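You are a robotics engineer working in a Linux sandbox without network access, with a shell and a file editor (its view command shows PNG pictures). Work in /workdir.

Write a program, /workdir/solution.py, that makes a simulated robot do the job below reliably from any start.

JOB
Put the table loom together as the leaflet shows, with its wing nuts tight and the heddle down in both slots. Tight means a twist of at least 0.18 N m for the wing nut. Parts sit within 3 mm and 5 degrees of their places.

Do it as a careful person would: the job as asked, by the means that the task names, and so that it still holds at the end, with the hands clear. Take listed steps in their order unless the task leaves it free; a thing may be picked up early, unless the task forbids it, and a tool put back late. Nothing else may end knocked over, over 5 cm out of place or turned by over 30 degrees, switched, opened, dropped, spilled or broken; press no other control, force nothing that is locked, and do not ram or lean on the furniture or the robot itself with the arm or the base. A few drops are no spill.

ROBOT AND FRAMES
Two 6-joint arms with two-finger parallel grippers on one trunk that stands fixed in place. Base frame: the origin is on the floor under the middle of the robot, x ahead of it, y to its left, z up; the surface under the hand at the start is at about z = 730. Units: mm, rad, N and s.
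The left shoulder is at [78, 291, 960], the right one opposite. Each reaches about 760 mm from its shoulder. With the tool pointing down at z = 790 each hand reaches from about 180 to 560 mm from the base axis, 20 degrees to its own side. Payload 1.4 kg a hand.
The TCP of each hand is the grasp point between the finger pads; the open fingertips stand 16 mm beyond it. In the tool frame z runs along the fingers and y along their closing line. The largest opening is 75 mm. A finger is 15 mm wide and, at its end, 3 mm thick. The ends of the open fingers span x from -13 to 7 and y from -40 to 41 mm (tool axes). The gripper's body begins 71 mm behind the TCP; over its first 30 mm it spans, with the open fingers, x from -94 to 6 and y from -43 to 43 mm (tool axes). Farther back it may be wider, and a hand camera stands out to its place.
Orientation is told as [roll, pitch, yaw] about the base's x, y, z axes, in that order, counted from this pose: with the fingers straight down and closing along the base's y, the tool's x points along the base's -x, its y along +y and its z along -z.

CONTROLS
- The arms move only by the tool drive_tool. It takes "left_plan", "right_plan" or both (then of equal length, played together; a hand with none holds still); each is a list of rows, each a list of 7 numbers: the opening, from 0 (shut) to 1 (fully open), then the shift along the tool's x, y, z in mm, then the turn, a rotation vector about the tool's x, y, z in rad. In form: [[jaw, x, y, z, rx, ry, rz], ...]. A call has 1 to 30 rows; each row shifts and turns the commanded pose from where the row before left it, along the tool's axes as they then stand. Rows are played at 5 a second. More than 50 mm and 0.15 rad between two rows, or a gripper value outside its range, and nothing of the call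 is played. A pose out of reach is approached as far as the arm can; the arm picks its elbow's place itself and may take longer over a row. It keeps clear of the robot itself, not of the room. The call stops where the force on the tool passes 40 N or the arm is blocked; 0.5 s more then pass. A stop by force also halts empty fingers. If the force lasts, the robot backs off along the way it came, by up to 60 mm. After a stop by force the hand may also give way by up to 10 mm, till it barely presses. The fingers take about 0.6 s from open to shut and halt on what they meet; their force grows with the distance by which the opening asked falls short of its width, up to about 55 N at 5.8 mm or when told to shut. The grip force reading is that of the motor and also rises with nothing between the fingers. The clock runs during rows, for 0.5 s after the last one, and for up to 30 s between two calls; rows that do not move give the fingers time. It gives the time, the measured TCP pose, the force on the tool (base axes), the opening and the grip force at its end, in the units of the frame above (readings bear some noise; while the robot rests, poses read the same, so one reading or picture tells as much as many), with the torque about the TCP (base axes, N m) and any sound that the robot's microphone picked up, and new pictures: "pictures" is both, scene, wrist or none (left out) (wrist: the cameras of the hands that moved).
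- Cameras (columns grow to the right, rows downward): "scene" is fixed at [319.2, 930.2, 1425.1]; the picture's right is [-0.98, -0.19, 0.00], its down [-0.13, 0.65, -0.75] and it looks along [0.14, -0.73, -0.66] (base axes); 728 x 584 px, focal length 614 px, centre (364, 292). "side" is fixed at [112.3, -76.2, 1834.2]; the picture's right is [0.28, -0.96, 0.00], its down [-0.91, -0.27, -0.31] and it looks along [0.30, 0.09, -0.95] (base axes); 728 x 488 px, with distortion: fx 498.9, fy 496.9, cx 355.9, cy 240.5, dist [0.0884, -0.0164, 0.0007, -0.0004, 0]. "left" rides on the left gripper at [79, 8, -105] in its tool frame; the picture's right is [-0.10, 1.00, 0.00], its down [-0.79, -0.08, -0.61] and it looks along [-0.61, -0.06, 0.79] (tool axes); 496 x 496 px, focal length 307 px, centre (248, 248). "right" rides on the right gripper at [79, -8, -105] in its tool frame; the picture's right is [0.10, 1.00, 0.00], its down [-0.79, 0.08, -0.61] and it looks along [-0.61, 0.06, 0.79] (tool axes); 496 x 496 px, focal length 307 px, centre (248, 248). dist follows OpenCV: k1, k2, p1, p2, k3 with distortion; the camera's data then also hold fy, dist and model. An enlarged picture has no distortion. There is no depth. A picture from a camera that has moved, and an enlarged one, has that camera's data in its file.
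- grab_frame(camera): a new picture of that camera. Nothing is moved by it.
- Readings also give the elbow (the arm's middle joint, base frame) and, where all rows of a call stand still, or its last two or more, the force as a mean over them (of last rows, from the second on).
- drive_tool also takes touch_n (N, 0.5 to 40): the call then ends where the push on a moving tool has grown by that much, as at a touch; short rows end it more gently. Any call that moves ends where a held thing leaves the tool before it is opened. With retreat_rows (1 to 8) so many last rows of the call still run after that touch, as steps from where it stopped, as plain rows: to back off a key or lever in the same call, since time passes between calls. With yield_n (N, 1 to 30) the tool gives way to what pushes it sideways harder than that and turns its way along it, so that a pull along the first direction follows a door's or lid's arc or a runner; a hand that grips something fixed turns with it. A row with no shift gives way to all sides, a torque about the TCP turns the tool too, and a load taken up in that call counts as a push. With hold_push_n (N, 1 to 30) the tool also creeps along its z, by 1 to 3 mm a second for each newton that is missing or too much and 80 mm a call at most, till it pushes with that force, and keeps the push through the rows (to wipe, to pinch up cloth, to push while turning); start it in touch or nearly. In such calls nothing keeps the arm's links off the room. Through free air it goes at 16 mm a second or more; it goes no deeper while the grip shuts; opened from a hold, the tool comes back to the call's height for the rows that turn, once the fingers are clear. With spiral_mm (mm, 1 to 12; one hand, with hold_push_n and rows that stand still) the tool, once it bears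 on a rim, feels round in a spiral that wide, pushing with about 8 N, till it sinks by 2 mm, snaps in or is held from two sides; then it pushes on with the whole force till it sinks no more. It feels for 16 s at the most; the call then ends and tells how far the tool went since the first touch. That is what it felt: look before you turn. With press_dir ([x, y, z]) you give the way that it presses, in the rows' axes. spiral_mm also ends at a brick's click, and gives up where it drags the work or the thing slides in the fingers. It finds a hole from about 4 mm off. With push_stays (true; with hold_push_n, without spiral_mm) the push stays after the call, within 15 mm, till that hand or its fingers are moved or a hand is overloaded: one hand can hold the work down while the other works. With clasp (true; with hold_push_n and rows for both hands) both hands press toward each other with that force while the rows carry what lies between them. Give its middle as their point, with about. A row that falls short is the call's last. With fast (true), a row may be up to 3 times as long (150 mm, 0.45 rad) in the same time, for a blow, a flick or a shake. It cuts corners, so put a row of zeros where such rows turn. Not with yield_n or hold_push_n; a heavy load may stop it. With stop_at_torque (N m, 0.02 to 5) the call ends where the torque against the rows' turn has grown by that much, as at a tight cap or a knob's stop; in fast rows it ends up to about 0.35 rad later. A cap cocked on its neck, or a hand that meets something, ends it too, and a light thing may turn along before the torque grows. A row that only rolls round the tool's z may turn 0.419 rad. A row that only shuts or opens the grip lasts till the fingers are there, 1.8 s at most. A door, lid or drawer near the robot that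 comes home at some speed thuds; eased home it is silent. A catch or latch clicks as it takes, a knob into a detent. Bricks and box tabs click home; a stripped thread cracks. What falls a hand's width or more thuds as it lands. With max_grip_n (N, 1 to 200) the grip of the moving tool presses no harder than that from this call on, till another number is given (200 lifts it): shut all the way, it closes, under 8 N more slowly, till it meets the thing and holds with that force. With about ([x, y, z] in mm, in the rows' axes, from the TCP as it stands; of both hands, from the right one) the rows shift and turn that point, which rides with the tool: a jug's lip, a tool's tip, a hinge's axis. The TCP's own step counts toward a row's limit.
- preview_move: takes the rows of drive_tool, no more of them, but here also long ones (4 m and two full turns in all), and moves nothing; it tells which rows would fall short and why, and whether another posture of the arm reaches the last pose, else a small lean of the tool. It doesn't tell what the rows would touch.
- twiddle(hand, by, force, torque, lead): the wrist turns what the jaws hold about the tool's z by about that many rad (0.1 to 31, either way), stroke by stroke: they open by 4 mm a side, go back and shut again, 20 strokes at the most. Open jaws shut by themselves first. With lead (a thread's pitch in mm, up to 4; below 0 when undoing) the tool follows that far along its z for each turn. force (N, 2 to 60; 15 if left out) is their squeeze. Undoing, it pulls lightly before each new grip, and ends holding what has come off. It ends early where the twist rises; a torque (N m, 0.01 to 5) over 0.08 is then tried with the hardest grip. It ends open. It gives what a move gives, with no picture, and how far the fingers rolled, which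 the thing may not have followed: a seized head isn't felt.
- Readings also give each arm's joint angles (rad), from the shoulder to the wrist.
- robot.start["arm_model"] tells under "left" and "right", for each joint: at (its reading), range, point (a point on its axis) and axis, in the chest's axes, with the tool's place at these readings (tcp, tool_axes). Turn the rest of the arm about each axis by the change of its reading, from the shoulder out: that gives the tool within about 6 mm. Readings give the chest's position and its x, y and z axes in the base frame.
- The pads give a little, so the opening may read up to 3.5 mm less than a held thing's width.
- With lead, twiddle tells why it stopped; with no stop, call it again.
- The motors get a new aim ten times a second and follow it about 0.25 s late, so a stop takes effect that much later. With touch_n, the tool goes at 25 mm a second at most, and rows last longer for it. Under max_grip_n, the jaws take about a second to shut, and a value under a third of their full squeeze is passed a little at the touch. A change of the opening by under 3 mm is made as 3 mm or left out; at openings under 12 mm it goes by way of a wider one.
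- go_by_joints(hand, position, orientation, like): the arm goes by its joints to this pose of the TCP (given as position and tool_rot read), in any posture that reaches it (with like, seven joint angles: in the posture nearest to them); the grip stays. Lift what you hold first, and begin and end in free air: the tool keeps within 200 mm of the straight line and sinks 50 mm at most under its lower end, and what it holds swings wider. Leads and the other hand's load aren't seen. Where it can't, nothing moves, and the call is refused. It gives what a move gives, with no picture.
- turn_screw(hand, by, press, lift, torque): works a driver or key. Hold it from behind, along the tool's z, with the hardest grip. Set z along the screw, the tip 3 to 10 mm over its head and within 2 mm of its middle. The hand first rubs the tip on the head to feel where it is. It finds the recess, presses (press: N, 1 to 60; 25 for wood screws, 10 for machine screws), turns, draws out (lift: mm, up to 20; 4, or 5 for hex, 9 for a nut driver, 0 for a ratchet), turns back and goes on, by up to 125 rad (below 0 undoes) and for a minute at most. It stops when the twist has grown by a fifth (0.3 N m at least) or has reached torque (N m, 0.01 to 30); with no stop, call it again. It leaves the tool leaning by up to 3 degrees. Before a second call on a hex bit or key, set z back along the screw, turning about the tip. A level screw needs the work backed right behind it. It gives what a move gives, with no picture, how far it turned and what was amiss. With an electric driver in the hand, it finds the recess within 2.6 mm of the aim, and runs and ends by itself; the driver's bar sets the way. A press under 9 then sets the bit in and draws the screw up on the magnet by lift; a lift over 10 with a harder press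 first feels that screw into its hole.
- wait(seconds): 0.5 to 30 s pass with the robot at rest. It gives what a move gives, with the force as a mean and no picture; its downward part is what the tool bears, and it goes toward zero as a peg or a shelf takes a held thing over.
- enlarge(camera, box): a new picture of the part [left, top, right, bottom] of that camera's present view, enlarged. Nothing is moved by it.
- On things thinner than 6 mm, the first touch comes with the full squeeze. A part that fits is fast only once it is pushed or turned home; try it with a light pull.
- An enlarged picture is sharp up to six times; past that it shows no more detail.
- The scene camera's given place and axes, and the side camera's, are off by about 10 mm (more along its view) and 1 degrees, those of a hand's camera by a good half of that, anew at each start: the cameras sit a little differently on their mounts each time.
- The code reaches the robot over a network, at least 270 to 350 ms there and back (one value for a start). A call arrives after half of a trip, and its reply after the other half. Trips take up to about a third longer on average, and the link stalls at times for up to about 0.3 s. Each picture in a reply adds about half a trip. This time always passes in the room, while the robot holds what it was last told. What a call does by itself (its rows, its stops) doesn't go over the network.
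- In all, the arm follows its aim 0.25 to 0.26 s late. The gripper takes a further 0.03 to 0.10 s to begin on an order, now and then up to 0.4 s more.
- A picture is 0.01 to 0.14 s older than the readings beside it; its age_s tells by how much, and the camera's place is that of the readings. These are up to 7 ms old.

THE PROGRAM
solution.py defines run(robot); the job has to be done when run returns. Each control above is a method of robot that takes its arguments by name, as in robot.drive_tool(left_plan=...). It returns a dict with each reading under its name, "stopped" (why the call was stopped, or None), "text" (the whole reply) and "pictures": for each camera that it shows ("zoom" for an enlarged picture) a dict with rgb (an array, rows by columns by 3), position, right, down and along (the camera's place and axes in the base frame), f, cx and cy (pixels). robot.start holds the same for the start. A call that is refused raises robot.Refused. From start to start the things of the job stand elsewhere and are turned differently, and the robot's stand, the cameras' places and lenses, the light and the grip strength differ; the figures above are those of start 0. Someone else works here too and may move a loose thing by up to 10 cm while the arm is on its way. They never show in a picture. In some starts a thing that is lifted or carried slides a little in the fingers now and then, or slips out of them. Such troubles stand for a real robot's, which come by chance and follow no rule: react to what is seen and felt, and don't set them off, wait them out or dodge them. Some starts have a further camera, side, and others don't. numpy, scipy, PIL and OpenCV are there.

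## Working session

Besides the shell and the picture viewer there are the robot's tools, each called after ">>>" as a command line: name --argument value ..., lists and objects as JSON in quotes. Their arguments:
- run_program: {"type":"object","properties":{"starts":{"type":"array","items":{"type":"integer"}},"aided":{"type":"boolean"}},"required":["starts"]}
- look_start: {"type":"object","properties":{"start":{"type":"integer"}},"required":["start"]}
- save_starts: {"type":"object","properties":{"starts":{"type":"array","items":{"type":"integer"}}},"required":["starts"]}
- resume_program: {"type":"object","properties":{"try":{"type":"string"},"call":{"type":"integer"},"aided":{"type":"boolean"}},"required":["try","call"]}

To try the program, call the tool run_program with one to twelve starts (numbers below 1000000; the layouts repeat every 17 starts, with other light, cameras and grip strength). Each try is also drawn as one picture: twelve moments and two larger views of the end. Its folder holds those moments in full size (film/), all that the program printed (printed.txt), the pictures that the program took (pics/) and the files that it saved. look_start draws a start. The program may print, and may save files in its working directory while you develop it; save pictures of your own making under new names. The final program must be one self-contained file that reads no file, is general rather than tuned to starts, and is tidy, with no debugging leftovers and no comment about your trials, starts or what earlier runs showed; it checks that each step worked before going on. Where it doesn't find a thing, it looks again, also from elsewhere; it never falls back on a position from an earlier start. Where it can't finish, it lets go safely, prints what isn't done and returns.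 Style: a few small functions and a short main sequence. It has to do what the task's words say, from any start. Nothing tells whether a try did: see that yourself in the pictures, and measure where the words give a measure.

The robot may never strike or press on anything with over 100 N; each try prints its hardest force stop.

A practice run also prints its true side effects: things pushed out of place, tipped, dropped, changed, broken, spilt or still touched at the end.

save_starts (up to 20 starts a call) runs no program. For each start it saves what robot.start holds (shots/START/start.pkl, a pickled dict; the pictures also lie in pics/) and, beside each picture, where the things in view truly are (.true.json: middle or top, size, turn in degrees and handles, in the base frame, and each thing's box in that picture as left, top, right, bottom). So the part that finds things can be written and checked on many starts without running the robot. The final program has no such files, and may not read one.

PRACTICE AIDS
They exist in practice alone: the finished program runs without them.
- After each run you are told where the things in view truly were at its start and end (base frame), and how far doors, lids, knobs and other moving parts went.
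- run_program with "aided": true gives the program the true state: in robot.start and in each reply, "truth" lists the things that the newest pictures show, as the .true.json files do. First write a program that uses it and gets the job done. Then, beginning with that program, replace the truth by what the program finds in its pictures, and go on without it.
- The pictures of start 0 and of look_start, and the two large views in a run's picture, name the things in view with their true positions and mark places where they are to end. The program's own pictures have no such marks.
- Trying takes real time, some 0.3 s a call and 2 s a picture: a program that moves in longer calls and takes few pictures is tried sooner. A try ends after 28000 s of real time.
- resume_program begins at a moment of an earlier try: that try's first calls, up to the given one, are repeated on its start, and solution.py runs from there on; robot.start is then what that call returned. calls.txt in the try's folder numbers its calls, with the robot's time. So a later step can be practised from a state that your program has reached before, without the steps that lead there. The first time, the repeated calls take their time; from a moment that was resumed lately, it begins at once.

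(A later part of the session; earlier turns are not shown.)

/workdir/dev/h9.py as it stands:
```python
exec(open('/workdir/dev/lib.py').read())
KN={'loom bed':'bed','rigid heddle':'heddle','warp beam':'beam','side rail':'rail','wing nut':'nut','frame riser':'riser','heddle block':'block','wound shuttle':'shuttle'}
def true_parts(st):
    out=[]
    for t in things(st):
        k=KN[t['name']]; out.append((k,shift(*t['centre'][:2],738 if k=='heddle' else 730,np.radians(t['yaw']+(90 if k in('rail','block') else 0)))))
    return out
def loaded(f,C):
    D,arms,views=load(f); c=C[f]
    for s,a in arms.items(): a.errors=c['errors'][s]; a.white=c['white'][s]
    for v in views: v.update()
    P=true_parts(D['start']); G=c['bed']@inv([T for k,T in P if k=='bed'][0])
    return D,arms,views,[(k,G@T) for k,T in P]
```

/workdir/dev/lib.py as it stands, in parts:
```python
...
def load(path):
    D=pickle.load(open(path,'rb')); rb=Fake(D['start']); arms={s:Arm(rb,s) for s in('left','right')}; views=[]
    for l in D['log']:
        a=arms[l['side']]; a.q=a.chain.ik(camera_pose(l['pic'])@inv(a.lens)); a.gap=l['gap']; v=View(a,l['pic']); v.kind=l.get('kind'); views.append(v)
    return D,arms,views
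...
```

>>> run_program --starts '[1836,1837,1838,1839,1840,1841,1842,1843,1844,1845,1846,1847]'

```text
start 1836: the program ran to its end; ended at 2423 s after 871 calls; force stops 0; side effects: none; picture: runs/052_start1836/film.png
truly, at the start (base frame, mm): loom bed middle [427.0, 194.0, 770.0], turned -96.0 degrees; frame riser middle [474.0, 21.0, 737.0], turned 82.0 degrees; frame riser middle [318.0, -149.0, 737.0], turned 143.0 degrees; frame riser middle [478.0, -78.0, 737.0], turned -104.0 degrees; frame riser middle [400.0, -36.0, 737.0], turned -21.0 degrees; side rail middle [574.0, 489.0, 746.0], turned -81.0 degrees; side rail middle [568.0, 578.0, 746.0], turned -103.0 degrees; warp beam middle [563.0, 369.0, 741.0], turned -1.0 degrees; warp beam middle [482.0, 424.0, 741.0], turned 4.0 degrees; heddle block middle [411.0, 13.0, 751.0], turned 89.0 degrees; heddle block middle [531.0, -130.0, 751.0], turned -89.0 degrees; rigid heddle middle [634.0, 206.0, 772.0], turned -67.0 degrees; wound shuttle middle [383.0, -288.0, 739.0], turned -173.0 degrees; wing nut middle [619.0, 37.0, 739.0], turned 157.0 degrees; wing nut middle [755.0, -104.0, 739.0], turned 136.0 degrees; wing nut middle [385.0, -177.0, 739.0], turned -39.0 degrees
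truly, at the end (base frame, mm): loom bed middle [427.0, 194.0, 770.0], turned -96.0 degrees; frame riser middle [522.0, 290.0, 757.0], turned 12.0 degrees; frame riser middle [501.0, 81.0, 757.0], turned -157.0 degrees; frame riser middle [332.0, 99.0, 757.0], turned 91.0 degrees; frame riser middle [354.0, 308.0, 757.0], turned 112.0 degrees; side rail middle [439.0, 299.0, 780.0], turned -96.0 degrees; side rail middle [416.0, 89.0, 780.0], turned -96.0 degrees; warp beam middle [512.0, 185.0, 793.0], turned -96.0 degrees; warp beam middle [343.0, 203.0, 793.0], turned -96.0 degrees; heddle block middle [438.0, 299.0, 803.0], turned 84.0 degrees; heddle block middle [416.0, 89.0, 803.0], turned -96.0 degrees; rigid heddle middle [427.0, 194.0, 794.0], turned -96.0 degrees; wound shuttle middle [388.0, 198.0, 759.0], turned -96.0 degrees; wing nut middle [353.0, 308.0, 807.0], turned 132.0 degrees; wing nut middle [522.0, 290.0, 807.0], turned 59.0 degrees; wing nut middle [332.0, 99.0, 807.0], turned -92.0 degrees
The loom is put together.

start 1837: the program ran to its end; ended at 2076 s after 765 calls; force stops 0; side effects: none; picture: runs/052_start1837/film.png
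truly, at the start (base frame, mm): loom bed middle [339.0, 69.0, 770.0], turned -16.0 degrees; frame riser middle [411.0, -158.0, 737.0], turned -62.0 degrees; frame riser middle [359.0, -117.0, 737.0], turned -27.0 degrees; frame riser middle [298.0, -141.0, 737.0], turned -138.0 degrees; frame riser middle [306.0, -360.0, 737.0], turned -72.0 degrees; side rail middle [332.0, 377.0, 746.0], turned 84.0 degrees; side rail middle [366.0, 479.0, 746.0], turned 66.0 degrees; warp beam middle [347.0, 267.0, 741.0], turned 1.0 degrees; warp beam middle [385.0, 316.0, 741.0], turned 3.0 degrees; heddle block middle [313.0, -254.0, 751.0], turned -61.0 degrees; heddle block middle [572.0, -3.0, 751.0], turned -26.0 degrees; rigid heddle middle [557.0, 154.0, 772.0], turned -79.0 degrees; wound shuttle middle [560.0, -278.0, 739.0], turned -91.0 degrees; wing nut middle [516.0, -131.0, 739.0], turned -16.0 degrees; wing nut middle [502.0, -311.0, 739.0], turned -76.0 degrees; wing nut middle [378.0, -410.0, 739.0], turned 122.0 degrees
truly, at the end (base frame, mm): loom bed middle [339.0, 70.0, 770.0], turned -16.0 degrees; frame riser middle [215.0, 17.0, 757.0], turned -53.0 degrees; frame riser middle [262.0, 181.0, 757.0], turned 74.0 degrees; frame riser middle [463.0, 123.0, 757.0], turned -160.0 degrees; frame riser middle [417.0, -41.0, 757.0], turned -110.0 degrees; side rail middle [238.0, 99.0, 780.0], turned 164.0 degrees; side rail middle [440.0, 42.0, 780.0], turned -16.0 degrees; warp beam middle [363.0, 151.0, 793.0], turned -16.0 degrees; warp beam middle [315.0, -11.0, 793.0], turned -16.0 degrees; heddle block middle [238.0, 99.0, 803.0], turned -16.0 degrees; heddle block middle [440.0, 41.0, 803.0], turned -16.0 degrees; rigid heddle middle [338.0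, 71.0, 794.0], turned -16.0 degrees; wound shuttle middle [329.0, 32.0, 759.0], turned -16.0 degrees; wing nut middle [262.0, 181.0, 807.0], turned -38.0 degrees; wing nut middle [417.0, -41.0, 807.0], turned -106.0 degrees; wing nut middle [215.0, 17.0, 807.0], turned 57.0 degrees
The loom is put together.

start 1838: the program ran to its end; ended at 3354 s after 1177 calls; force stops 0; side effects: none; picture: runs/052_start1838/film.png
truly, at the start (base frame, mm): loom bed middle [322.0, 173.0, 770.0], turned -5.0 degrees; frame riser middle [383.0, -45.0, 737.0], turned -23.0 degrees; frame riser middle [482.0, -211.0, 737.0], turned 137.0 degrees; frame riser middle [402.0, -237.0, 737.0], turned 150.0 degrees; frame riser middle [438.0, 3.0, 737.0], turned -73.0 degrees; side rail middle [307.0, 497.0, 746.0], turned -87.0 degrees; side rail middle [413.0, 589.0, 746.0], turned -63.0 degrees; warp beam middle [358.0, 378.0, 741.0], turned -178.0 degrees; warp beam middle [348.0, 445.0, 741.0], turned 0.0 degrees; heddle block middle [390.0, -130.0, 751.0], turned -165.0 degrees; heddle block middle [308.0, -22.0, 751.0], turned 102.0 degrees; rigid heddle middle [533.0, 147.0, 772.0], turned -101.0 degrees; wound shuttle middle [551.0, -76.0, 739.0], turned -75.0 degrees; wing nut middle [220.0, -15.0, 739.0], turned -149.0 degrees; wing nut middle [204.0, -159.0, 739.0], turned 37.0 degrees; wing nut middle [266.0, -277.0, 739.0], turned -89.0 degrees
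truly, at the end (base frame, mm): loom bed middle [350.0, 184.0, 770.0], turned -8.0 degrees; frame riser middle [259.0, 284.0, 757.0], turned -88.0 degrees; frame riser middle [234.0, 115.0, 757.0], turned 171.0 degrees; frame riser middle [442.0, 86.0, 757.0], turned -143.0 degrees; side rail middle [246.0, 199.0, 780.0], turned -8.0 degrees; side rail middle [454.0, 169.0, 780.0], turned 171.0 degrees; warp beam middle [338.0, 100.0, 793.0], turned 172.0 degrees; warp beam middle [363.0, 268.0, 793.0], turned -8.0 degrees; heddle block middle [390.0, -130.0, 751.0], turned -165.0 degrees; heddle block middle [308.0, -23.0, 751.0], turned 102.0 degrees; rigid heddle middle [533.0, 147.0, 772.0], turned -101.0 degrees; wound shuttle middle [346.0, 146.0, 759.0], turned 172.0 degrees; wing nut middle [259.0, 284.0, 807.0], turned 67.0 degrees; wing nut middle [442.0, 85.0, 807.0], turned -114.0 degrees; wing nut middle [451.0, 252.0, 809.0], turned -10.0 degrees; wing nut middle [234.0, 115.0, 807.0], turned -77.0 degrees
Looking again: the nut is not where it should be.
Looking again: the nut is not where it should be.
Looking again: the nut is not where it should be.
Looking again: the nut is not where it should be.
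Looking again: the nut is not where it should be.
Looking again: the nut is not where it should be.
Looking again: the nut is out of reach.
Looking again: the nut is not where it should be.
Looking again: the nut is not where it should be.
Not done: 1 x nut, 2 x block, 1 x heddle

start 1839: the program ran to its end; ended at 2332 s after 845 calls; force stops 0; side effects: none; picture: runs/052_start1839/film.png
truly, at the start (base frame, mm): loom bed middle [388.0, 97.0, 770.0], turned -99.0 degrees; frame riser middle [449.0, -236.0, 737.0], turned -68.0 degrees; frame riser middle [517.0, -110.0, 737.0], turned 152.0 degrees; frame riser middle [303.0, -335.0, 737.0], turned -118.0 degrees; frame riser middle [283.0, -224.0, 737.0], turned 70.0 degrees; side rail middle [419.0, 514.0, 746.0], turned 78.0 degrees; side rail middle [378.0, 411.0, 746.0], turned -109.0 degrees; warp beam middle [443.0, 281.0, 741.0], turned 179.0 degrees; warp beam middle [562.0, 325.0, 741.0], turned 1.0 degrees; heddle block middle [648.0, 156.0, 751.0], turned 169.0 degrees; heddle block middle [266.0, -105.0, 751.0], turned 8.0 degrees; rigid heddle middle [584.0, 78.0, 772.0], turned -84.0 degrees; wound shuttle middle [612.0, -165.0, 739.0], turned 1.0 degrees; wing nut middle [316.0, -103.0, 739.0], turned 60.0 degrees; wing nut middle [552.0, -318.0, 739.0], turned 12.0 degrees; wing nut middle [354.0, -251.0, 739.0], turned 176.0 degrees
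truly, at the end (base frame, mm): loom bed middle [390.0, 99.0, 770.0], turned -99.0 degrees; frame riser middle [457.0, -18.0, 757.0], turned 61.0 degrees; frame riser middle [322.0, 216.0, 757.0], turned -153.0 degrees; frame riser middle [290.0, 9.0, 757.0], turned -58.0 degrees; frame riser middle [490.0, 189.0, 757.0], turned 130.0 degrees; side rail middle [406.0, 203.0, 780.0], turned 81.0 degrees; side rail middle [373.0, -5.0, 780.0], turned -99.0 degrees; warp beam middle [306.0, 112.0, 793.0], turned 81.0 degrees; warp beam middle [473.0, 86.0, 793.0], turned -99.0 degrees; heddle block middle [405.0, 203.0, 803.0], turned -99.0 degrees; heddle block middle [373.0, -5.0, 803.0], turned 81.0 degrees; rigid heddle middle [389.0, 99.0, 794.0], turned -99.0 degrees; wound shuttle middle [352.0, 106.0, 759.0], turned 81.0 degrees; wing nut middle [490.0, 189.0, 807.0], turned 72.0 degrees; wing nut middle [322.0, 216.0, 807.0], turned 9.0 degrees; wing nut middle [457.0, -18.0, 807.0], turned 58.0 degrees
The loom is put together.

start 1840: the program ran to its end; ended at 2376 s after 852 calls; force stops 0; side effects: none; picture: runs/052_start1840/film.png
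truly, at the start (base frame, mm): loom bed middle [432.0, 161.0, 770.0], turned -89.0 degrees; frame riser middle [547.0, -78.0, 737.0], turned -20.0 degrees; frame riser middle [483.0, -50.0, 737.0], turned -50.0 degrees; frame riser middle [263.0, 290.0, 737.0], turned 2.0 degrees; frame riser middle [279.0, -237.0, 737.0], turned -55.0 degrees; side rail middle [460.0, 499.0, 746.0], turned -92.0 degrees; side rail middle [563.0, 562.0, 746.0], turned -79.0 degrees; warp beam middle [532.0, 382.0, 741.0], turned -5.0 degrees; warp beam middle [403.0, 445.0, 741.0], turned 1.0 degrees; heddle block middle [285.0, 121.0, 751.0], turned 0.0 degrees; heddle block middle [630.0, -129.0, 751.0], turned 34.0 degrees; rigid heddle middle [609.0, 186.0, 772.0], turned -92.0 degrees; wound shuttle middle [547.0, -214.0, 739.0], turned 79.0 degrees; wing nut middle [482.0, -184.0, 739.0], turned 43.0 degrees; wing nut middle [412.0, -139.0, 739.0], turned 1.0 degrees; wing nut middle [388.0, -96.0, 739.0], turned -151.0 degrees
truly, at the end (base frame, mm): loom bed middle [432.0, 162.0, 770.0], turned -90.0 degrees; frame riser middle [517.0, 58.0, 757.0], turned 67.0 degrees; frame riser middle [516.0, 268.0, 757.0], turned 5.0 degrees; frame riser middle [346.0, 267.0, 757.0], turned -48.0 degrees; frame riser middle [347.0, 57.0, 757.0], turned 140.0 degrees; side rail middle [432.0, 57.0, 780.0], turned -90.0 degrees; side rail middle [431.0, 267.0, 780.0], turned -90.0 degrees; warp beam middle [347.0, 162.0, 793.0], turned -90.0 degrees; warp beam middle [517.0, 162.0, 793.0], turned -89.0 degrees; heddle block middle [432.0, 267.0, 803.0], turned 90.0 degrees; heddle block middle [433.0, 58.0, 803.0], turned 90.0 degrees; rigid heddle middle [433.0, 162.0, 794.0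], turned -90.0 degrees; wound shuttle middle [393.0, 162.0, 759.0], turned 91.0 degrees; wing nut middle [348.0, 56.0, 807.0], turned 72.0 degrees; wing nut middle [518.0, 58.0, 807.0], turned 25.0 degrees; wing nut middle [346.0, 266.0, 807.0], turned -44.0 degrees
Looking again: the shuttle is not where it should be.
The loom is put together.

start 1841: the program ran to its end; ended at 2689 s after 984 calls; force stops 0; side effects: none; picture: runs/052_start1841/film.png
truly, at the start (base frame, mm): loom bed middle [467.0, 0.0, 770.0], turned -89.0 degrees; frame riser middle [353.0, -341.0, 737.0], turned 180.0 degrees; frame riser middle [306.0, -256.0, 737.0], turned 13.0 degrees; frame riser middle [319.0, 56.0, 737.0], turned -107.0 degrees; frame riser middle [368.0, -198.0, 737.0], turned -86.0 degrees; side rail middle [462.0, 366.0, 746.0], turned -98.0 degrees; side rail middle [401.0, 440.0, 746.0], turned 96.0 degrees; warp beam middle [562.0, 194.0, 741.0], turned 6.0 degrees; warp beam middle [519.0, 291.0, 741.0], turned -2.0 degrees; heddle block middle [446.0, -193.0, 751.0], turned -86.0 degrees; heddle block middle [523.0, -296.0, 751.0], turned -129.0 degrees; rigid heddle middle [637.0, 22.0, 772.0], turned -82.0 degrees; wound shuttle middle [619.0, -227.0, 739.0], turned -92.0 degrees; wing nut middle [685.0, -340.0, 739.0], turned 57.0 degrees; wing nut middle [691.0, -231.0, 739.0], turned -3.0 degrees; wing nut middle [413.0, -282.0, 739.0], turned 147.0 degrees
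truly, at the end (base frame, mm): loom bed middle [461.0, 5.0, 770.0], turned -86.0 degrees; frame riser middle [552.0, -94.0, 757.0], turned -17.0 degrees; frame riser middle [383.0, -105.0, 757.0], turned -82.0 degrees; frame riser middle [368.0, 105.0, 757.0], turned -9.0 degrees; frame riser middle [539.0, 116.0, 757.0], turned -35.0 degrees; side rail middle [454.0, 111.0, 780.0], turned -86.0 degrees; side rail middle [467.0, -99.0, 780.0], turned 94.0 degrees; warp beam middle [545.0, 12.0, 793.0], turned -86.0 degrees; warp beam middle [376.0, 0.0, 793.0], turned -86.0 degrees; heddle block middle [455.0, 111.0, 803.0], turned -87.0 degrees; heddle block middle [467.0, -99.0, 803.0], turned -87.0 degrees; rigid heddle middle [461.0, 6.0, 794.0], turned -87.0 degrees; wound shuttle middle [422.0, 3.0, 759.0], turned 94.0 degrees; wing nut middle [539.0, 116.0, 807.0], turned 122.0 degrees; wing nut middle [369.0, 105.0, 807.0], turned 116.0 degrees; wing nut middle [383.0, -105.0, 807.0], turned 165.0 degrees
Looking again: the riser is not where it should be.
The loom is put together.

start 1842: the program ran to its end; ended at 2640 s after 945 calls; force stops 0; side effects: none; picture: runs/052_start1842/film.png
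truly, at the start (base frame, mm): loom bed middle [476.0, 27.0, 770.0], turned -89.0 degrees; frame riser middle [376.0, -371.0, 737.0], turned -86.0 degrees; frame riser middle [642.0, -385.0, 737.0], turned -25.0 degrees; frame riser middle [327.0, -237.0, 737.0], turned -37.0 degrees; frame riser middle [644.0, -197.0, 737.0], turned 145.0 degrees; side rail middle [458.0, 298.0, 746.0], turned 91.0 degrees; side rail middle [442.0, 403.0, 746.0], turned -115.0 degrees; warp beam middle [417.0, 210.0, 741.0], turned -3.0 degrees; warp beam middle [646.0, 341.0, 741.0], turned -85.0 degrees; heddle block middle [366.0, -303.0, 751.0], turned 93.0 degrees; heddle block middle [377.0, -184.0, 751.0], turned -168.0 degrees; rigid heddle middle [672.0, 26.0, 772.0], turned -110.0 degrees; wound shuttle middle [494.0, -203.0, 739.0], turned 171.0 degrees; wing nut middle [610.0, -282.0, 739.0], turned 32.0 degrees; wing nut middle [652.0, -124.0, 739.0], turned 58.0 degrees; wing nut middle [315.0, -126.0, 739.0], turned 132.0 degrees
truly, at the end (base frame, mm): loom bed middle [464.0, 32.0, 770.0], turned -88.0 degrees; frame riser middle [383.0, -75.0, 757.0], turned -64.0 degrees; frame riser middle [552.0, -70.0, 757.0], turned 5.0 degrees; frame riser middle [377.0, 135.0, 757.0], turned -33.0 degrees; frame riser middle [546.0, 139.0, 757.0], turned 120.0 degrees; side rail middle [467.0, -73.0, 780.0], turned 92.0 degrees; side rail middle [461.0, 137.0, 780.0], turned -88.0 degrees; warp beam middle [380.0, 29.0, 793.0], turned -89.0 degrees; warp beam middle [549.0, 34.0, 793.0], turned 92.0 degrees; heddle block middle [461.0, 137.0, 803.0], turned -88.0 degrees; heddle block middle [467.0, -73.0, 803.0], turned -88.0 degrees; rigid heddle middle [463.0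, 32.0, 794.0], turned -89.0 degrees; wound shuttle middle [425.0, 30.0, 759.0], turned -88.0 degrees; wing nut middle [552.0, -71.0, 807.0], turned -22.0 degrees; wing nut middle [376.0, 134.0, 807.0], turned 70.0 degrees; wing nut middle [546.0, 139.0, 807.0], turned 69.0 degrees
Looking again: the riser is not where it should be.
The loom is put together.

start 1843: the program ran to its end; ended at 2750 s after 989 calls; force stops 0; side effects: none; picture: runs/052_start1843/film.png
truly, at the start (base frame, mm): loom bed middle [386.0, 69.0, 770.0], turned -92.0 degrees; frame riser middle [233.0, -81.0, 737.0], turned 20.0 degrees; frame riser middle [241.0, -342.0, 737.0], turned 165.0 degrees; frame riser middle [345.0, -237.0, 737.0], turned -68.0 degrees; frame riser middle [456.0, -203.0, 737.0], turned -109.0 degrees; side rail middle [399.0, 327.0, 746.0], turned 81.0 degrees; side rail middle [379.0, 262.0, 746.0], turned -95.0 degrees; warp beam middle [385.0, 478.0, 741.0], turned -169.0 degrees; warp beam middle [562.0, 331.0, 741.0], turned -82.0 degrees; heddle block middle [379.0, -125.0, 751.0], turned -103.0 degrees; heddle block middle [519.0, -189.0, 751.0], turned -172.0 degrees; rigid heddle middle [543.0, 63.0, 772.0], turned -89.0 degrees; wound shuttle middle [490.0, -324.0, 739.0], turned -130.0 degrees; wing nut middle [612.0, -72.0, 739.0], turned 139.0 degrees; wing nut middle [281.0, -209.0, 739.0], turned -47.0 degrees; wing nut middle [596.0, -183.0, 739.0], turned 62.0 degrees
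truly, at the end (base frame, mm): loom bed middle [386.0, 77.0, 770.0], turned -101.0 degrees; frame riser middle [489.0, 164.0, 757.0], turned -60.0 degrees; frame riser middle [322.0, 195.0, 757.0], turned 19.0 degrees; frame riser middle [282.0, -10.0, 757.0], turned -25.0 degrees; frame riser middle [450.0, -42.0, 757.0], turned 15.0 degrees; side rail middle [366.0, -26.0, 780.0], turned 79.0 degrees; side rail middle [406.0, 180.0, 780.0], turned -101.0 degrees; warp beam middle [302.0, 92.0, 793.0], turned 79.0 degrees; warp beam middle [469.0, 62.0, 793.0], turned 79.0 degrees; heddle block middle [405.0, 180.0, 803.0], turned -101.0 degrees; heddle block middle [366.0, -25.0, 803.0], turned -101.0 degrees; rigid heddle middle [385.0, 78.0, 794.0], turned -101.0 degrees; wound shuttle middle [347.0, 84.0, 759.0], turned -101.0 degrees; wing nut middle [489.0, 164.0, 807.0], turned 76.0 degrees; wing nut middle [283.0, -10.0, 807.0], turned 11.0 degrees; wing nut middle [322.0, 196.0, 807.0], turned -47.0 degrees
Looking again: the bed is not where it was.
The loom is put together.

start 1844: the program ran to its end; ended at 2439 s after 875 calls; force stops 0; side effects: none; picture: runs/052_start1844/film.png
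truly, at the start (base frame, mm): loom bed middle [346.0, 69.0, 770.0], turned -83.0 degrees; frame riser middle [338.0, -195.0, 737.0], turned -126.0 degrees; frame riser middle [614.0, -227.0, 737.0], turned 21.0 degrees; frame riser middle [246.0, -337.0, 737.0], turned -163.0 degrees; frame riser middle [291.0, -373.0, 737.0], turned -18.0 degrees; side rail middle [477.0, 387.0, 746.0], turned -79.0 degrees; side rail middle [468.0, 488.0, 746.0], turned -69.0 degrees; warp beam middle [322.0, 260.0, 741.0], turned -3.0 degrees; warp beam middle [360.0, 320.0, 741.0], turned -2.0 degrees; heddle block middle [697.0, -129.0, 751.0], turned 39.0 degrees; heddle block middle [400.0, -393.0, 751.0], turned -26.0 degrees; rigid heddle middle [539.0, 127.0, 772.0], turned -76.0 degrees; wound shuttle middle [396.0, -113.0, 739.0], turned -6.0 degrees; wing nut middle [562.0, -168.0, 739.0], turned -170.0 degrees; wing nut middle [518.0, -92.0, 739.0], turned 152.0 degrees; wing nut middle [263.0, -145.0, 739.0], turned -102.0 degrees
truly, at the end (base frame, mm): loom bed middle [344.0, 72.0, 770.0], turned -85.0 degrees; frame riser middle [438.0, -25.0, 757.0], turned -5.0 degrees; frame riser middle [420.0, 184.0, 757.0], turned 65.0 degrees; frame riser middle [250.0, 170.0, 757.0], turned -154.0 degrees; frame riser middle [269.0, -40.0, 757.0], turned -12.0 degrees; side rail middle [353.0, -32.0, 780.0], turned -85.0 degrees; side rail middle [335.0, 177.0, 780.0], turned -85.0 degrees; warp beam middle [260.0, 65.0, 793.0], turned -85.0 degrees; warp beam middle [428.0, 80.0, 793.0], turned -85.0 degrees; heddle block middle [335.0, 177.0, 803.0], turned -85.0 degrees; heddle block middle [353.0, -32.0, 803.0], turned -85.0 degrees; rigid heddle middle [344.0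, 74.0, 794.0], turned -85.0 degrees; wound shuttle middle [306.0, 69.0, 759.0], turned 95.0 degrees; wing nut middle [420.0, 184.0, 807.0], turned -176.0 degrees; wing nut middle [250.0, 169.0, 807.0], turned 106.0 degrees; wing nut middle [438.0, -25.0, 807.0], turned 70.0 degrees
The loom is put together.

start 1845: the program ran to its end; ended at 2422 s after 859 calls; force stops 0; side effects: none; picture: runs/052_start1845/film.png
truly, at the start (base frame, mm): loom bed middle [453.0, 116.0, 770.0], turned 108.0 degrees; frame riser middle [387.0, -123.0, 737.0], turned -178.0 degrees; frame riser middle [723.0, -122.0, 737.0], turned -105.0 degrees; frame riser middle [422.0, -312.0, 737.0], turned -93.0 degrees; frame riser middle [463.0, -203.0, 737.0], turned 38.0 degrees; side rail middle [476.0, 441.0, 746.0], turned -86.0 degrees; side rail middle [474.0, 521.0, 746.0], turned -78.0 degrees; warp beam middle [479.0, 332.0, 741.0], turned 0.0 degrees; warp beam middle [553.0, 391.0, 741.0], turned 0.0 degrees; heddle block middle [372.0, -176.0, 751.0], turned 13.0 degrees; heddle block middle [536.0, -133.0, 751.0], turned -5.0 degrees; rigid heddle middle [672.0, 200.0, 772.0], turned -74.0 degrees; wound shuttle middle [638.0, -32.0, 739.0], turned 91.0 degrees; wing nut middle [503.0, -194.0, 739.0], turned 91.0 degrees; wing nut middle [478.0, -346.0, 739.0], turned 43.0 degrees; wing nut middle [478.0, -102.0, 739.0], turned -134.0 degrees
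truly, at the end (base frame, mm): loom bed middle [440.0, 119.0, 770.0], turned 109.0 degrees; frame riser middle [487.0, 246.0, 757.0], turned -97.0 degrees; frame riser middle [553.0, 47.0, 757.0], turned 86.0 degrees; frame riser middle [325.0, 192.0, 757.0], turned -32.0 degrees; frame riser middle [393.0, -7.0, 757.0], turned 82.0 degrees; side rail middle [406.0, 218.0, 780.0], turned -71.0 degrees; side rail middle [473.0, 19.0, 780.0], turned -71.0 degrees; warp beam middle [360.0, 92.0, 793.0], turned -71.0 degrees; warp beam middle [520.0, 146.0, 793.0], turned -71.0 degrees; heddle block middle [406.0, 218.0, 803.0], turned 109.0 degrees; heddle block middle [474.0, 19.0, 803.0], turned -71.0 degrees; rigid heddle middle [440.0, 119.0, 794.0], turned -71.0 degrees; wound shuttle middle [476.0, 131.0, 759.0], turned 109.0 degrees; wing nut middle [392.0, -8.0, 807.0], turned -59.0 degrees; wing nut middle [326.0, 191.0, 807.0], turned 18.0 degrees; wing nut middle [554.0, 46.0, 807.0], turned 162.0 degrees
The loom is put together.

start 1846: the program ran to its end; ended at 2432 s after 907 calls; force stops 0; side effects: none; picture: runs/052_start1846/film.png
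truly, at the start (base frame, mm): loom bed middle [420.0, 125.0, 770.0], turned -90.0 degrees; frame riser middle [509.0, -255.0, 737.0], turned 110.0 degrees; frame riser middle [313.0, -268.0, 737.0], turned 156.0 degrees; frame riser middle [266.0, 68.0, 737.0], turned -72.0 degrees; frame riser middle [455.0, -280.0, 737.0], turned -87.0 degrees; side rail middle [405.0, 431.0, 746.0], turned -89.0 degrees; side rail middle [378.0, 486.0, 746.0], turned -92.0 degrees; warp beam middle [409.0, 310.0, 741.0], turned -169.0 degrees; warp beam middle [384.0, 383.0, 741.0], turned 3.0 degrees; heddle block middle [662.0, -15.0, 751.0], turned 159.0 degrees; heddle block middle [306.0, -105.0, 751.0], turned -9.0 degrees; rigid heddle middle [583.0, 121.0, 772.0], turned -91.0 degrees; wound shuttle middle [578.0, -149.0, 739.0], turned -76.0 degrees; wing nut middle [258.0, 163.0, 739.0], turned -18.0 degrees; wing nut middle [668.0, 208.0, 739.0], turned -92.0 degrees; wing nut middle [385.0, -190.0, 739.0], turned 109.0 degrees
truly, at the end (base frame, mm): loom bed middle [412.0, 133.0, 770.0], turned -91.0 degrees; frame riser middle [495.0, 27.0, 757.0], turned 145.0 degrees; frame riser middle [328.0, 240.0, 757.0], turned 159.0 degrees; frame riser middle [498.0, 237.0, 757.0], turned 81.0 degrees; frame riser middle [325.0, 30.0, 757.0], turned -43.0 degrees; side rail middle [410.0, 28.0, 780.0], turned -91.0 degrees; side rail middle [413.0, 238.0, 780.0], turned -91.0 degrees; warp beam middle [327.0, 134.0, 793.0], turned 89.0 degrees; warp beam middle [497.0, 132.0, 793.0], turned -91.0 degrees; heddle block middle [410.0, 28.0, 803.0], turned -91.0 degrees; heddle block middle [413.0, 238.0, 803.0], turned 89.0 degrees; rigid heddle middle [411.0,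 133.0, 794.0], turned -91.0 degrees; wound shuttle middle [372.0, 134.0, 759.0], turned 89.0 degrees; wing nut middle [495.0, 27.0, 807.0], turned 91.0 degrees; wing nut middle [328.0, 239.0, 807.0], turned -59.0 degrees; wing nut middle [325.0, 29.0, 807.0], turned -52.0 degrees
The loom is put together.

start 1847: the program ran to its end; ended at 2522 s after 935 calls; force stops 0; side effects: none; picture: runs/052_start1847/film.png
truly, at the start (base frame, mm): loom bed middle [453.0, -14.0, 770.0], turned 87.0 degrees; frame riser middle [476.0, -215.0, 737.0], turned -10.0 degrees; frame riser middle [445.0, -287.0, 737.0], turned 101.0 degrees; frame riser middle [345.0, -224.0, 737.0], turned 104.0 degrees; frame riser middle [363.0, -425.0, 737.0], turned 11.0 degrees; side rail middle [408.0, 297.0, 746.0], turned -82.0 degrees; side rail middle [640.0, 315.0, 746.0], turned -92.0 degrees; warp beam middle [475.0, 155.0, 741.0], turned -2.0 degrees; warp beam middle [472.0, 219.0, 741.0], turned -4.0 degrees; heddle block middle [604.0, -97.0, 751.0], turned 5.0 degrees; heddle block middle [451.0, -357.0, 751.0], turned -171.0 degrees; rigid heddle middle [659.0, 39.0, 772.0], turned -94.0 degrees; wound shuttle middle [642.0, -253.0, 739.0], turned -164.0 degrees; wing nut middle [301.0, -305.0, 739.0], turned 19.0 degrees; wing nut middle [394.0, -226.0, 739.0], turned 91.0 degrees; wing nut middle [386.0, -274.0, 739.0], turned -90.0 degrees
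truly, at the end (base frame, mm): loom bed middle [453.0, -14.0, 770.0], turned 86.0 degrees; frame riser middle [375.0, 96.0, 757.0], turned 147.0 degrees; frame riser middle [531.0, -124.0, 757.0], turned 109.0 degrees; frame riser middle [545.0, 85.0, 757.0], turned 149.0 degrees; frame riser middle [361.0, -113.0, 757.0], turned 33.0 degrees; side rail middle [461.0, 91.0, 780.0], turned -94.0 degrees; side rail middle [446.0, -119.0, 780.0], turned -94.0 degrees; warp beam middle [368.0, -8.0, 793.0], turned -94.0 degrees; warp beam middle [537.0, -19.0, 793.0], turned -94.0 degrees; heddle block middle [461.0, 91.0, 803.0], turned 86.0 degrees; heddle block middle [447.0, -119.0, 803.0], turned -94.0 degrees; rigid heddle middle [454.0, -14.0, 794.0], turned -94.0 degrees; wound shuttle middle [492.0, -17.0, 759.0], turned -94.0 degrees; wing nut middle [375.0, 97.0, 807.0], turned 108.0 degrees; wing nut middle [361.0, -113.0, 807.0], turned -33.0 degrees; wing nut middle [545.0, 85.0, 807.0], turned 173.0 degrees
Looking again: the nut does not go on.
The loom is put together.
```

View /workdir/runs/052_start1838/film.png

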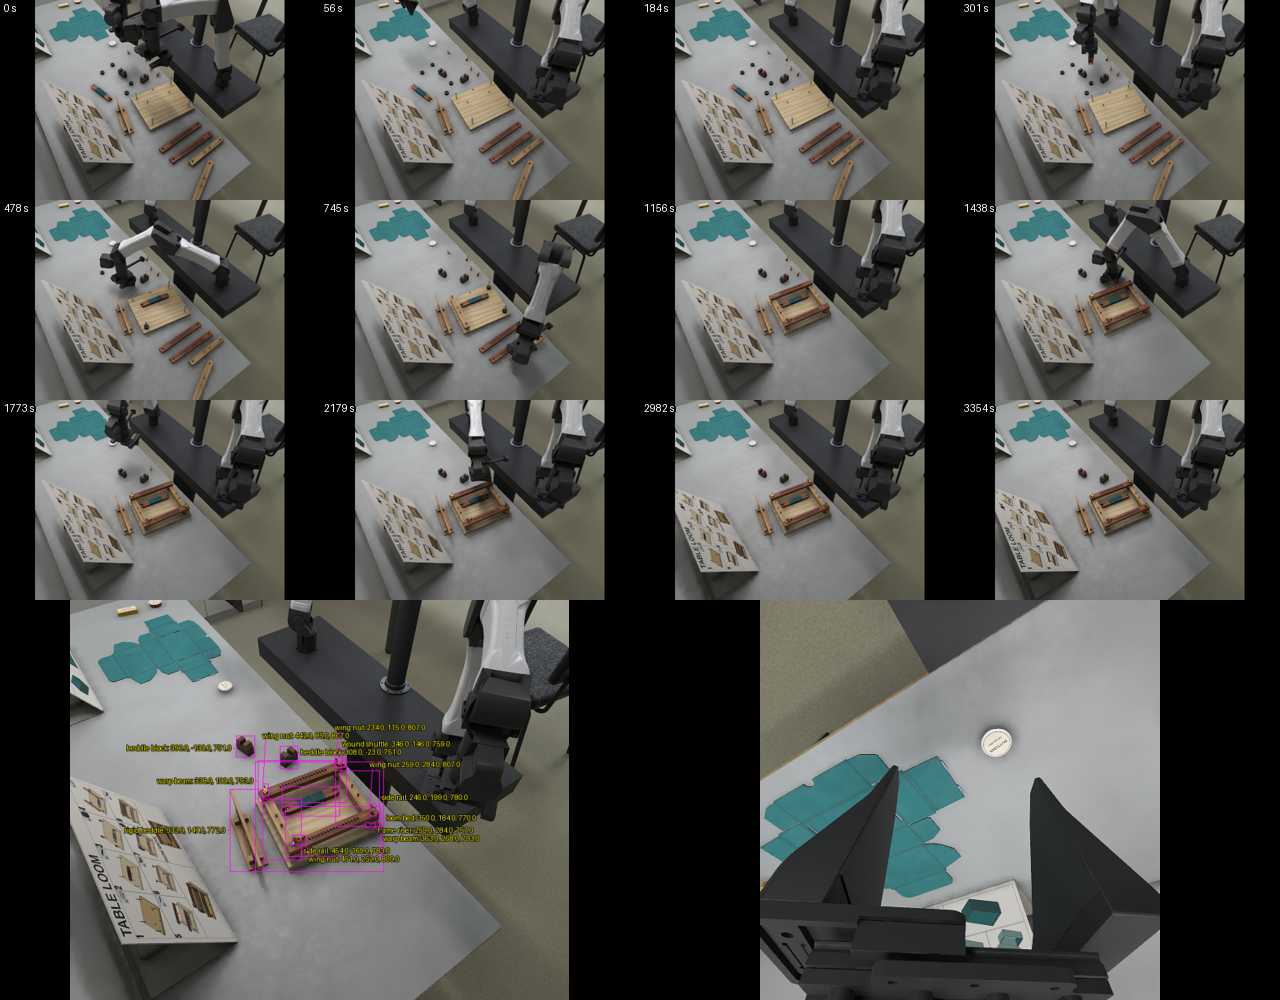

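```bash
cd /workdir/runs/052_start1838 && ls | head -30; ls pics | wc -l; ls pics | sed -n '1,6p'; cat printed.txt; sed -n '1,5p' calls.txt | cut -c1-250; cat ../../dev/pics.py ../../mont.py ../../dev/bn.py
```

```text
calls.txt
film
film.png
pics
printed.txt
solution.py
874
000_left.json
000_left.png
000_right.json
000_right.png
000_scene.json
000_scene.png
Looking again: the nut is not where it should be.
Looking again: the nut is not where it should be.
Looking again: the nut is not where it should be.
Looking again: the nut is not where it should be.
Looking again: the nut is not where it should be.
Looking again: the nut is not where it should be.
Looking again: the nut is out of reach.
Looking again: the nut is not where it should be.
Looking again: the nut is not where it should be.
Not done: 1 x nut, 2 x block, 1 x heddle
1 6.8 s drive_tool
2 8.4 s drive_tool
3 15.3 s drive_tool
4 16.7 s drive_tool
5 19.5 s drive_tool
exec(open('/workdir/dev/h9.py').read()); exec(open('/workdir/dev/save.py').read())
import json
from PIL import Image
def picture(path):
    d=json.load(open(path[:-4]+'.json')); d['rgb']=np.array(Image.open(path).convert('RGB')); return d
def view_of(arm,path,gap=75):
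    p=picture(path); arm.q=arm.chain.ik(camera_pose(p)@inv(arm.lens)); arm.gap=gap; return View(arm,p)
def run_views(run,lo,hi,pkl='bench51.pkl'):
    b=restore(None,f'/workdir/runs/{run}/{pkl}'); out=[]
    for f in sorted(glob.glob(f'/workdir/runs/{run}/pics/*.png')):
        n,side=os.path.basename(f)[:-4].split('_')[:2]
        if lo<=int(n)<=hi and side in('left','right'): out.append(view_of(b.arms[side=='right'],f))
    return b,out
import sys
from PIL import Image
def mont(files,out,cols=2,scale=1.0):
    ims=[Image.open(f).convert('RGB') if isinstance(f,str) else Image.fromarray(f) for f in files]
    ims=[i.resize((int(i.width*scale),int(i.height*scale)),Image.LANCZOS) if scale!=1 else i for i in ims]
    w=max(i.width for i in ims);h=max(i.height for i in ims)
    rows=(len(ims)+cols-1)//cols
    M=Image.new('RGB',(w*cols,h*rows))
    for k,i in enumerate(ims): M.paste(i,((k%cols)*w,(k//cols)*h))
    M.save(out)
if __name__=='__main__':
    mont(sys.argv[4:],sys.argv[1],int(sys.argv[2]),float(sys.argv[3]))
exec(open('/workdir/dev/bm.py').read())
def recs(run):
    out=[]
    with open(f'/workdir/runs/{run}/records.pkl','rb') as f:
        while True:
            try: out.append(pickle.load(f))
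            except EOFError: return out
_C={}
def state(run,r,base=None):
    """bench, arm, views for a new-style record"""
    if run not in _C: _C[run]=first_bench(base or run),hand_pics(run)[1 if base else 0:]
    b,pics=_C[run]; arm=b.arms[r['side']=='right']; b.parts=[]; b.bed.pose=r['bed'].copy()
    for k,pose,seat in r['parts']:
        p=Part(k,pose); p.seat=seat; b.parts.append(p)
    key=(run,len(b.seated()))
    if _C.get('key')!=key:
        b.loom=b.bed.shape
        for p in b.seated()[:1]: b.fix(p,p.seat)
        _C['key']=key
    return b,arm,[view_of(arm,pics[n-1],gap) for n,gap in r['views']]
def crop(v,items,centre,half=60,z=5,others=()):
    u=v.project(centre); l,t=(u-half).astype(int); M=np.float32([[z,0,-l*z+(z-1)/2],[0,z,-t*z+(z-1)/2]])
    img=cv2.warpAffine(v.rgb,M,(2*half*z,2*half*z),flags=cv2.INTER_CUBIC)
    for k,(S,T) in enumerate(items):
        i,w=outline(v,S,T,[*others,*hand_of(v,S)])
        for p in v.project(apply(T,S.points[i])): cv2.circle(img,tuple(np.rint(M@np.r_[p,1]).astype(int)),1,[(0,255,0),(255,0,255),(0,255,255)][k],-1)
    return img
def sheet(ims,cols,path='/workdir/tmp/a.png'):
    ims=ims+[np.zeros_like(ims[0])]*(-len(ims)%cols)
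    cv2.imwrite(path,np.vstack([np.hstack(ims[i:i+cols]) for i in range(0,len(ims),cols)])[...,::-1])
```

```bash
cd /workdir/runs/052_start1838 && python - <<'EOF'
import glob,json,os
import numpy as np
calls={int(l.split()[0]):l.split()[1] for l in open('calls.txt')}
for f in sorted(glob.glob('pics/*.json'),key=lambda f:int(os.path.basename(f).split('_')[0])):
    n=int(os.path.basename(f).split('_')[0]); d=json.load(open(f))
    if n>=228: print(os.path.basename(f)[:-5],np.round(d['position']).astype(int).tolist(),end=' | ')
EOF
echo; grep -n -c . calls.txt; awk '{print $4}' calls.txt | sort | uniq -c; cat pics/300_*.json
```

```text
232_left [220, 349, 917] | 237_right [409, -218, 917] | 238_zoom [409, -218, 917] | 240_right [407, -218, 880] | 241_zoom [407, -218, 880] | 243_right [406, -220, 855] | 244_zoom [406, -220, 855] | 249_right [154, 37, 993] | 250_zoom [154, 37, 993] | 254_right [173, 56, 936] | 255_zoom [173, 56, 936] | 257_right [177, 58, 936] | 258_zoom [178, 58, 936] | 260_right [176, 55, 936] | 261_zoom [176, 55, 936] | 263_right [179, 57, 923] | 264_zoom [179, 57, 923] | 271_right [180, 56, 925] | 274_right [284, -227, 867] | 275_zoom [284, -227, 867] | 277_right [284, -230, 831] | 278_zoom [284, -231, 831] | 280_right [285, -228, 807] | 281_zoom [285, -228, 807] | 287_right [369, -55, 937] | 288_zoom [369, -55, 937] | 291_right [388, -29, 884] | 292_zoom [388, -29, 881] | 294_right [386, -29, 868] | 295_zoom [386, -29, 868] | 301_right [386, -29, 872] | 306_left [311, 553, 924] | 308_left [310, 553, 887] | 310_left [308, 553, 851] | 316_left [476, 262, 994] | 320_left [476, 259, 927] | 326_left [477, 257, 940] | 328_left [235, 508, 928] | 330_left [232, 510, 893] | 332_left [234, 508, 853] | 339_left [221, 128, 990] | 342_left [222, 126, 914] | 348_left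 [227, 126, 933] | 351_left [227, 458, 916] | 354_left [226, 458, 879] | 356_left [226, 458, 850] | 361_left [248, 284, 988] | 364_left [244, 288, 915] | 370_left [248, 290, 945] | 372_left [235, 385, 914] | 375_left [236, 387, 877] | 377_left [236, 385, 846] | 382_left [220, 120, 983] | 385_left [216, 115, 912] | 391_left [215, 115, 944] | 393_left [261, -163, 849] | 395_zoom [261, -163, 849] | 397_left [260, -171, 826] | 398_zoom [260, -171, 826] | 400_left [255, -170, 799] | 401_zoom [255, -170, 799] | 407_left [306, 275, 912] | 408_zoom [306, 275, 912] | 411_left [341, 275, 866] | 412_zoom [341, 275, 866] | 415_left [340, 272, 870] | 416_zoom [340, 272, 870] | 418_left [338, 273, 866] | 419_zoom [338, 273, 866] | 421_left [339, 270, 866] | 422_zoom [339, 270, 866] | 424_left [341, 275, 861] | 425_zoom [341, 275, 861] | 427_left [330, 274, 867] | 428_zoom [331, 274, 867] | 433_left [448, 168, 967] | 436_left [448, 166, 1007] | 438_zoom [305, 60, 998] | 444_zoom [357, -20, 1035] | 450_left [167, 492, 1102] | 452_left [273, 471, 1116] | 454_left [347, 460, 1122] | 456_left [345, 214, 1119] | 458_left [303, 215, 1101] | 460_left [166, 215, 1099] | 465_right [176, -321, 1107] | 467_right [285, -316, 1120] | 469_right [352, -290, 1123] | 471_right [318, -75, 1123] | 473_right [242, -106, 1108] | 475_right [173, -61, 1108] | 477_right [248, 11, 1018] | 479_right [392, 53, 1013] | 481_right [234, -13, 946] | 484_right [130, -234, 1015] | 485_zoom [130, -234, 1015] | 490_left [447, 142, 951] | 491_zoom [447, 142, 951] | 493_left [451, 101, 950] | 494_zoom [451, 100, 950] | 496_left [453, 251, 964] | 497_zoom [453, 251, 965] | 499_left [322, 264, 1064] | 500_zoom [322, 264, 1064] | 505_right [190, -182, 942] | 506_zoom [190, -182, 942] | 508_right [189, -181, 902] | 509_zoom [189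, -181, 902] | 511_right [189, -180, 882] | 512_zoom [189, -180, 882] | 517_right [432, 140, 1033] | 518_zoom [432, 140, 1033] | 521_right [447, 114, 944] | 522_zoom [447, 114, 944] | 531_left [394, 8, 968] | 534_left [391, 5, 935] | 537_left [392, 5, 930] | 540_left [392, 8, 934] | 543_left [392, 7, 934] | 547_left [393, 8, 934] | 550_left [392, 7, 935] | 553_left [392, 8, 933] | 556_left [392, 7, 933] | 560_left [392, 7, 933] | 564_left [393, 6, 932] | 569_left [394, 8, 930] | 573_left [393, 6, 931] | 577_left [392, 8, 930] | 586_left [392, 6, 931] | 589_left [155, -41, 922] | 590_zoom [155, -41, 922] | 592_left [152, -46, 885] | 593_zoom [152, -46, 885] | 596_left [151, -47, 864] | 597_zoom [151, -47, 864] | 599_left [152, -46, 864] | 600_zoom [152, -46, 864] | 602_left [152, -46, 862] | 603_zoom [152, -46, 862] | 608_left [163, 298, 1012] | 609_zoom [163, 298, 1012] | 612_left [197, 296, 939] | 613_zoom [197, 296, 939] | 615_left [193, 295, 937] | 616_zoom [193, 295, 937] | 618_left [195, 294, 932] | 619_zoom [195, 294, 932] | 624_left [246, 200, 966] | 628_left [249, 202, 931] | 632_left [247, 201, 931] | 635_left [248, 200, 973] | 637_left [259, 203, 961] | 640_left [260, 202, 929] | 643_left [260, 202, 932] | 647_left [259, 201, 929] | 650_left [258, 201, 929] | 653_left [260, 201, 930] | 657_left [260, 202, 928] | 660_left [260, 201, 928] | 663_left [260, 202, 928] | 666_left [259, 201, 928] | 670_left [260, 202, 926] | 674_left [262, 202, 926] | 678_left [261, 203, 926] | 683_left [260, 202, 924] | 687_left [260, 201, 925] | 697_left [261, 201, 926] | 701_left [262, 205, 924] | 704_left [260, 205, 925] | 714_left [263, 206, 924] | 720_right [201, -129, 932] | 721_zoom [201, -129, 932] | 723_right [204, -127, 896] | 724_zoom [204, -127, 896] | 726_right [206, -126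, 872] | 727_zoom [206, -126, 872] | 732_right [170, 162, 1012] | 733_zoom [170, 162, 1012] | 736_right [196, 146, 945] | 737_zoom [196, 146, 945] | 739_right [196, 141, 946] | 740_zoom [196, 141, 946] | 742_right [196, 141, 946] | 743_zoom [196, 141, 946] | 745_right [196, 140, 946] | 746_zoom [196, 140, 946] | 748_right [200, 142, 946] | 749_zoom [200, 142, 946] | 751_right [197, 141, 941] | 752_zoom [197, 141, 941] | 759_right [352, 77, 935] | 762_right [353, 80, 904] | 765_right [355, 77, 900] | 768_right [356, 78, 901] | 771_right [355, 79, 902] | 775_right [354, 79, 904] | 778_right [353, 78, 903] | 782_right [355, 79, 903] | 786_right [354, 79, 902] | 790_right [353, 76, 903] | 795_right [354, 79, 902] | 799_right [353, 78, 904] | 803_right [353, 77, 901] | 807_right [353, 77, 903] | 811_right [352, 76, 903] | 814_right [353, 77, 902] | 818_right [353, 75, 901] | 821_right [353, 75, 902] | 825_right [353, 78, 903] | 830_right [354, 78, 902] | 833_right [352, 76, 901] | 837_right [354, 75, 901] | 841_right [354, 77, 900] | 845_right [353, 76, 901] | 849_right [352, 76, 900] | 853_right [353, 76, 899] | 857_right [353, 76, 900] | 862_right [354, 76, 899] | 866_right [354, 75, 899] | 870_right [353, 75, 899] | 874_right [353, 77, 898] | 884_right [353, 75, 899] | 888_right [354, 76, 899] | 892_right [353, 76, 898] | 896_right [353, 75, 898] | 907_right [353, 74, 899] | 910_right [355, 73, 895] | 920_right [354, 74, 899] | 926_right [354, 76, 900] | 932_left [515, 108, 852] | 933_zoom [514, 108, 852] | 938_left [173, 485, 1104] | 940_left [280, 463, 1118] | 942_left [355, 454, 1121] | 944_left [352, 205, 1118] | 946_left [306, 206, 1101] | 948_left [172, 208, 1097] | 953_right [184, -328, 1108] | 955_right [287, -322, 1121] | 957_right [356, -297, 1122] | 959_right [324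, -82, 1123] | 961_right [248, -110, 1109] | 963_right [179, -70, 1108] | 965_right [246, 9, 1016] | 967_right [391, 52, 1012] | 969_right [233, -15, 947] | 973_left [346, 261, 1076] | 974_zoom [346, 261, 1076] | 976_left [614, 139, 843] | 977_zoom [613, 139, 842] | 982_left [132, 451, 1109] | 984_left [279, 448, 1116] | 986_left [313, 418, 1124] | 988_left [312, 171, 1118] | 990_left [267, 172, 1100] | 992_left [128, 176, 1098] | 997_right [142, -361, 1107] | 999_right [280, -357, 1119] | 1001_right [318, -329, 1121] | 1003_right [316, -96, 1122] | 1005_right [250, -114, 1110] | 1007_right [143, -96, 1107] | 1009_right [246, 9, 1016] | 1011_right [391, 52, 1010] | 1013_right [233, -14, 946] | 1018_left [465, 139, 929] | 1019_zoom [465, 138, 929] | 1021_left [476, 96, 930] | 1022_zoom [476, 96, 930] | 1024_left [480, 240, 975] | 1025_zoom [480, 241, 975] | 1027_left [346, 262, 1071] | 1028_zoom [346, 262, 1071] | 1030_left [539, 25, 821] | 1031_zoom [538, 25, 821] | 1037_left [162, 434, 1104] | 1039_left [294, 428, 1115] | 1041_left [341, 400, 1122] | 1043_left [339, 154, 1118] | 1045_left [295, 155, 1098] | 1047_left [158, 158, 1097] | 1051_right [172, -375, 1109] | 1053_right [281, -368, 1120] | 1055_right [344, -346, 1121] | 1057_right [345, -111, 1124] | 1059_right [266, -133, 1110] | 1061_right [172, -114, 1107] | 1063_right [245, 8, 1016] | 1065_right [391, 52, 1012] | 1067_right [233, -14, 946] | 1071_left [474, 278, 950] | 1072_zoom [474, 278, 950] | 1074_left [596, 363, 860] | 1075_zoom [594, 363, 857] | 1081_left [176, 457, 1104] | 1083_left [289, 438, 1115] | 1085_left [356, 423, 1121] | 1087_left [357, 176, 1120] | 1089_left [314, 178, 1097] | 1091_left [175, 179, 1099] | 1095_right [190, -355, 1107] | 1097_right [280, -347, 1121] | 1099_right [362, -326, 1122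] | 1101_right [340, -101, 1122] | 1103_right [261, -126, 1108] | 1105_right [188, -90, 1108] | 1107_right [244, 7, 1018] | 1109_right [391, 53, 1011] | 1111_right [233, -14, 947] | 1116_left [489, 138, 930] | 1117_zoom [490, 138, 930] | 1119_left [500, 247, 949] | 1120_zoom [500, 247, 949] | 1122_left [561, 48, 820] | 1123_zoom [561, 48, 820] | 1129_left [134, 489, 1106] | 1131_left [271, 482, 1116] | 1133_left [315, 456, 1124] | 1135_left [313, 210, 1119] | 1137_left [269, 210, 1100] | 1139_left [133, 211, 1097] | 1143_right [145, -325, 1108] | 1145_right [286, -322, 1119] | 1147_right [320, -294, 1120] | 1149_right [307, -68, 1122] | 1151_right [237, -95, 1108] | 1153_right [148, -59, 1106] | 1155_right [246, 8, 1016] | 1157_right [391, 52, 1011] | 1159_right [233, -14, 947] | 1164_left [366, 143, 1028] | 1169_left [155, 493, 1105] | 1171_left [273, 476, 1116] | 1173_left [332, 458, 1122] | 1175_left [334, 211, 1117] | 1177_left [289, 212, 1099] | 1179_left [150, 213, 1100] | 1183_right [163, -323, 1108] | 1185_right [287, -320, 1120] | 1188_right [339, -291, 1120] | 1190_right [313, -72, 1122] | 1192_right [241, -100, 1109] | 1194_right [164, -60, 1107] | 1196_right [247, 10, 1017] | 1198_right [392, 51, 1011] | 1200_right [235, -14, 948] | 1205_left [603, 106, 837] | 1206_zoom [602, 106, 837] | 1211_left [182, 460, 1103] | 1213_left [289, 442, 1116] | 1215_left [359, 425, 1121] | 1217_left [360, 178, 1119] | 1219_left [316, 180, 1097] | 1221_left [178, 182, 1097] | 1225_right [194, -352, 1107] | 1227_right [284, -343, 1120] | 1229_right [364, -323, 1123] | 1231_right [337, -102, 1123] | 1233_right [261, -125, 1110] | 1235_right [190, -88, 1109] | 1237_right [246, 8, 1016] | 1239_right [392, 54, 1010] | 1241_right [233, -14, 948] | 1246_left [366, 263, 977] | 1247_zoom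 [366, 263, 977] | 
1177
    744 drive_tool
     85 enlarge
    348 grab_framecat: 'pics/300_*.json': No such file or directory
```

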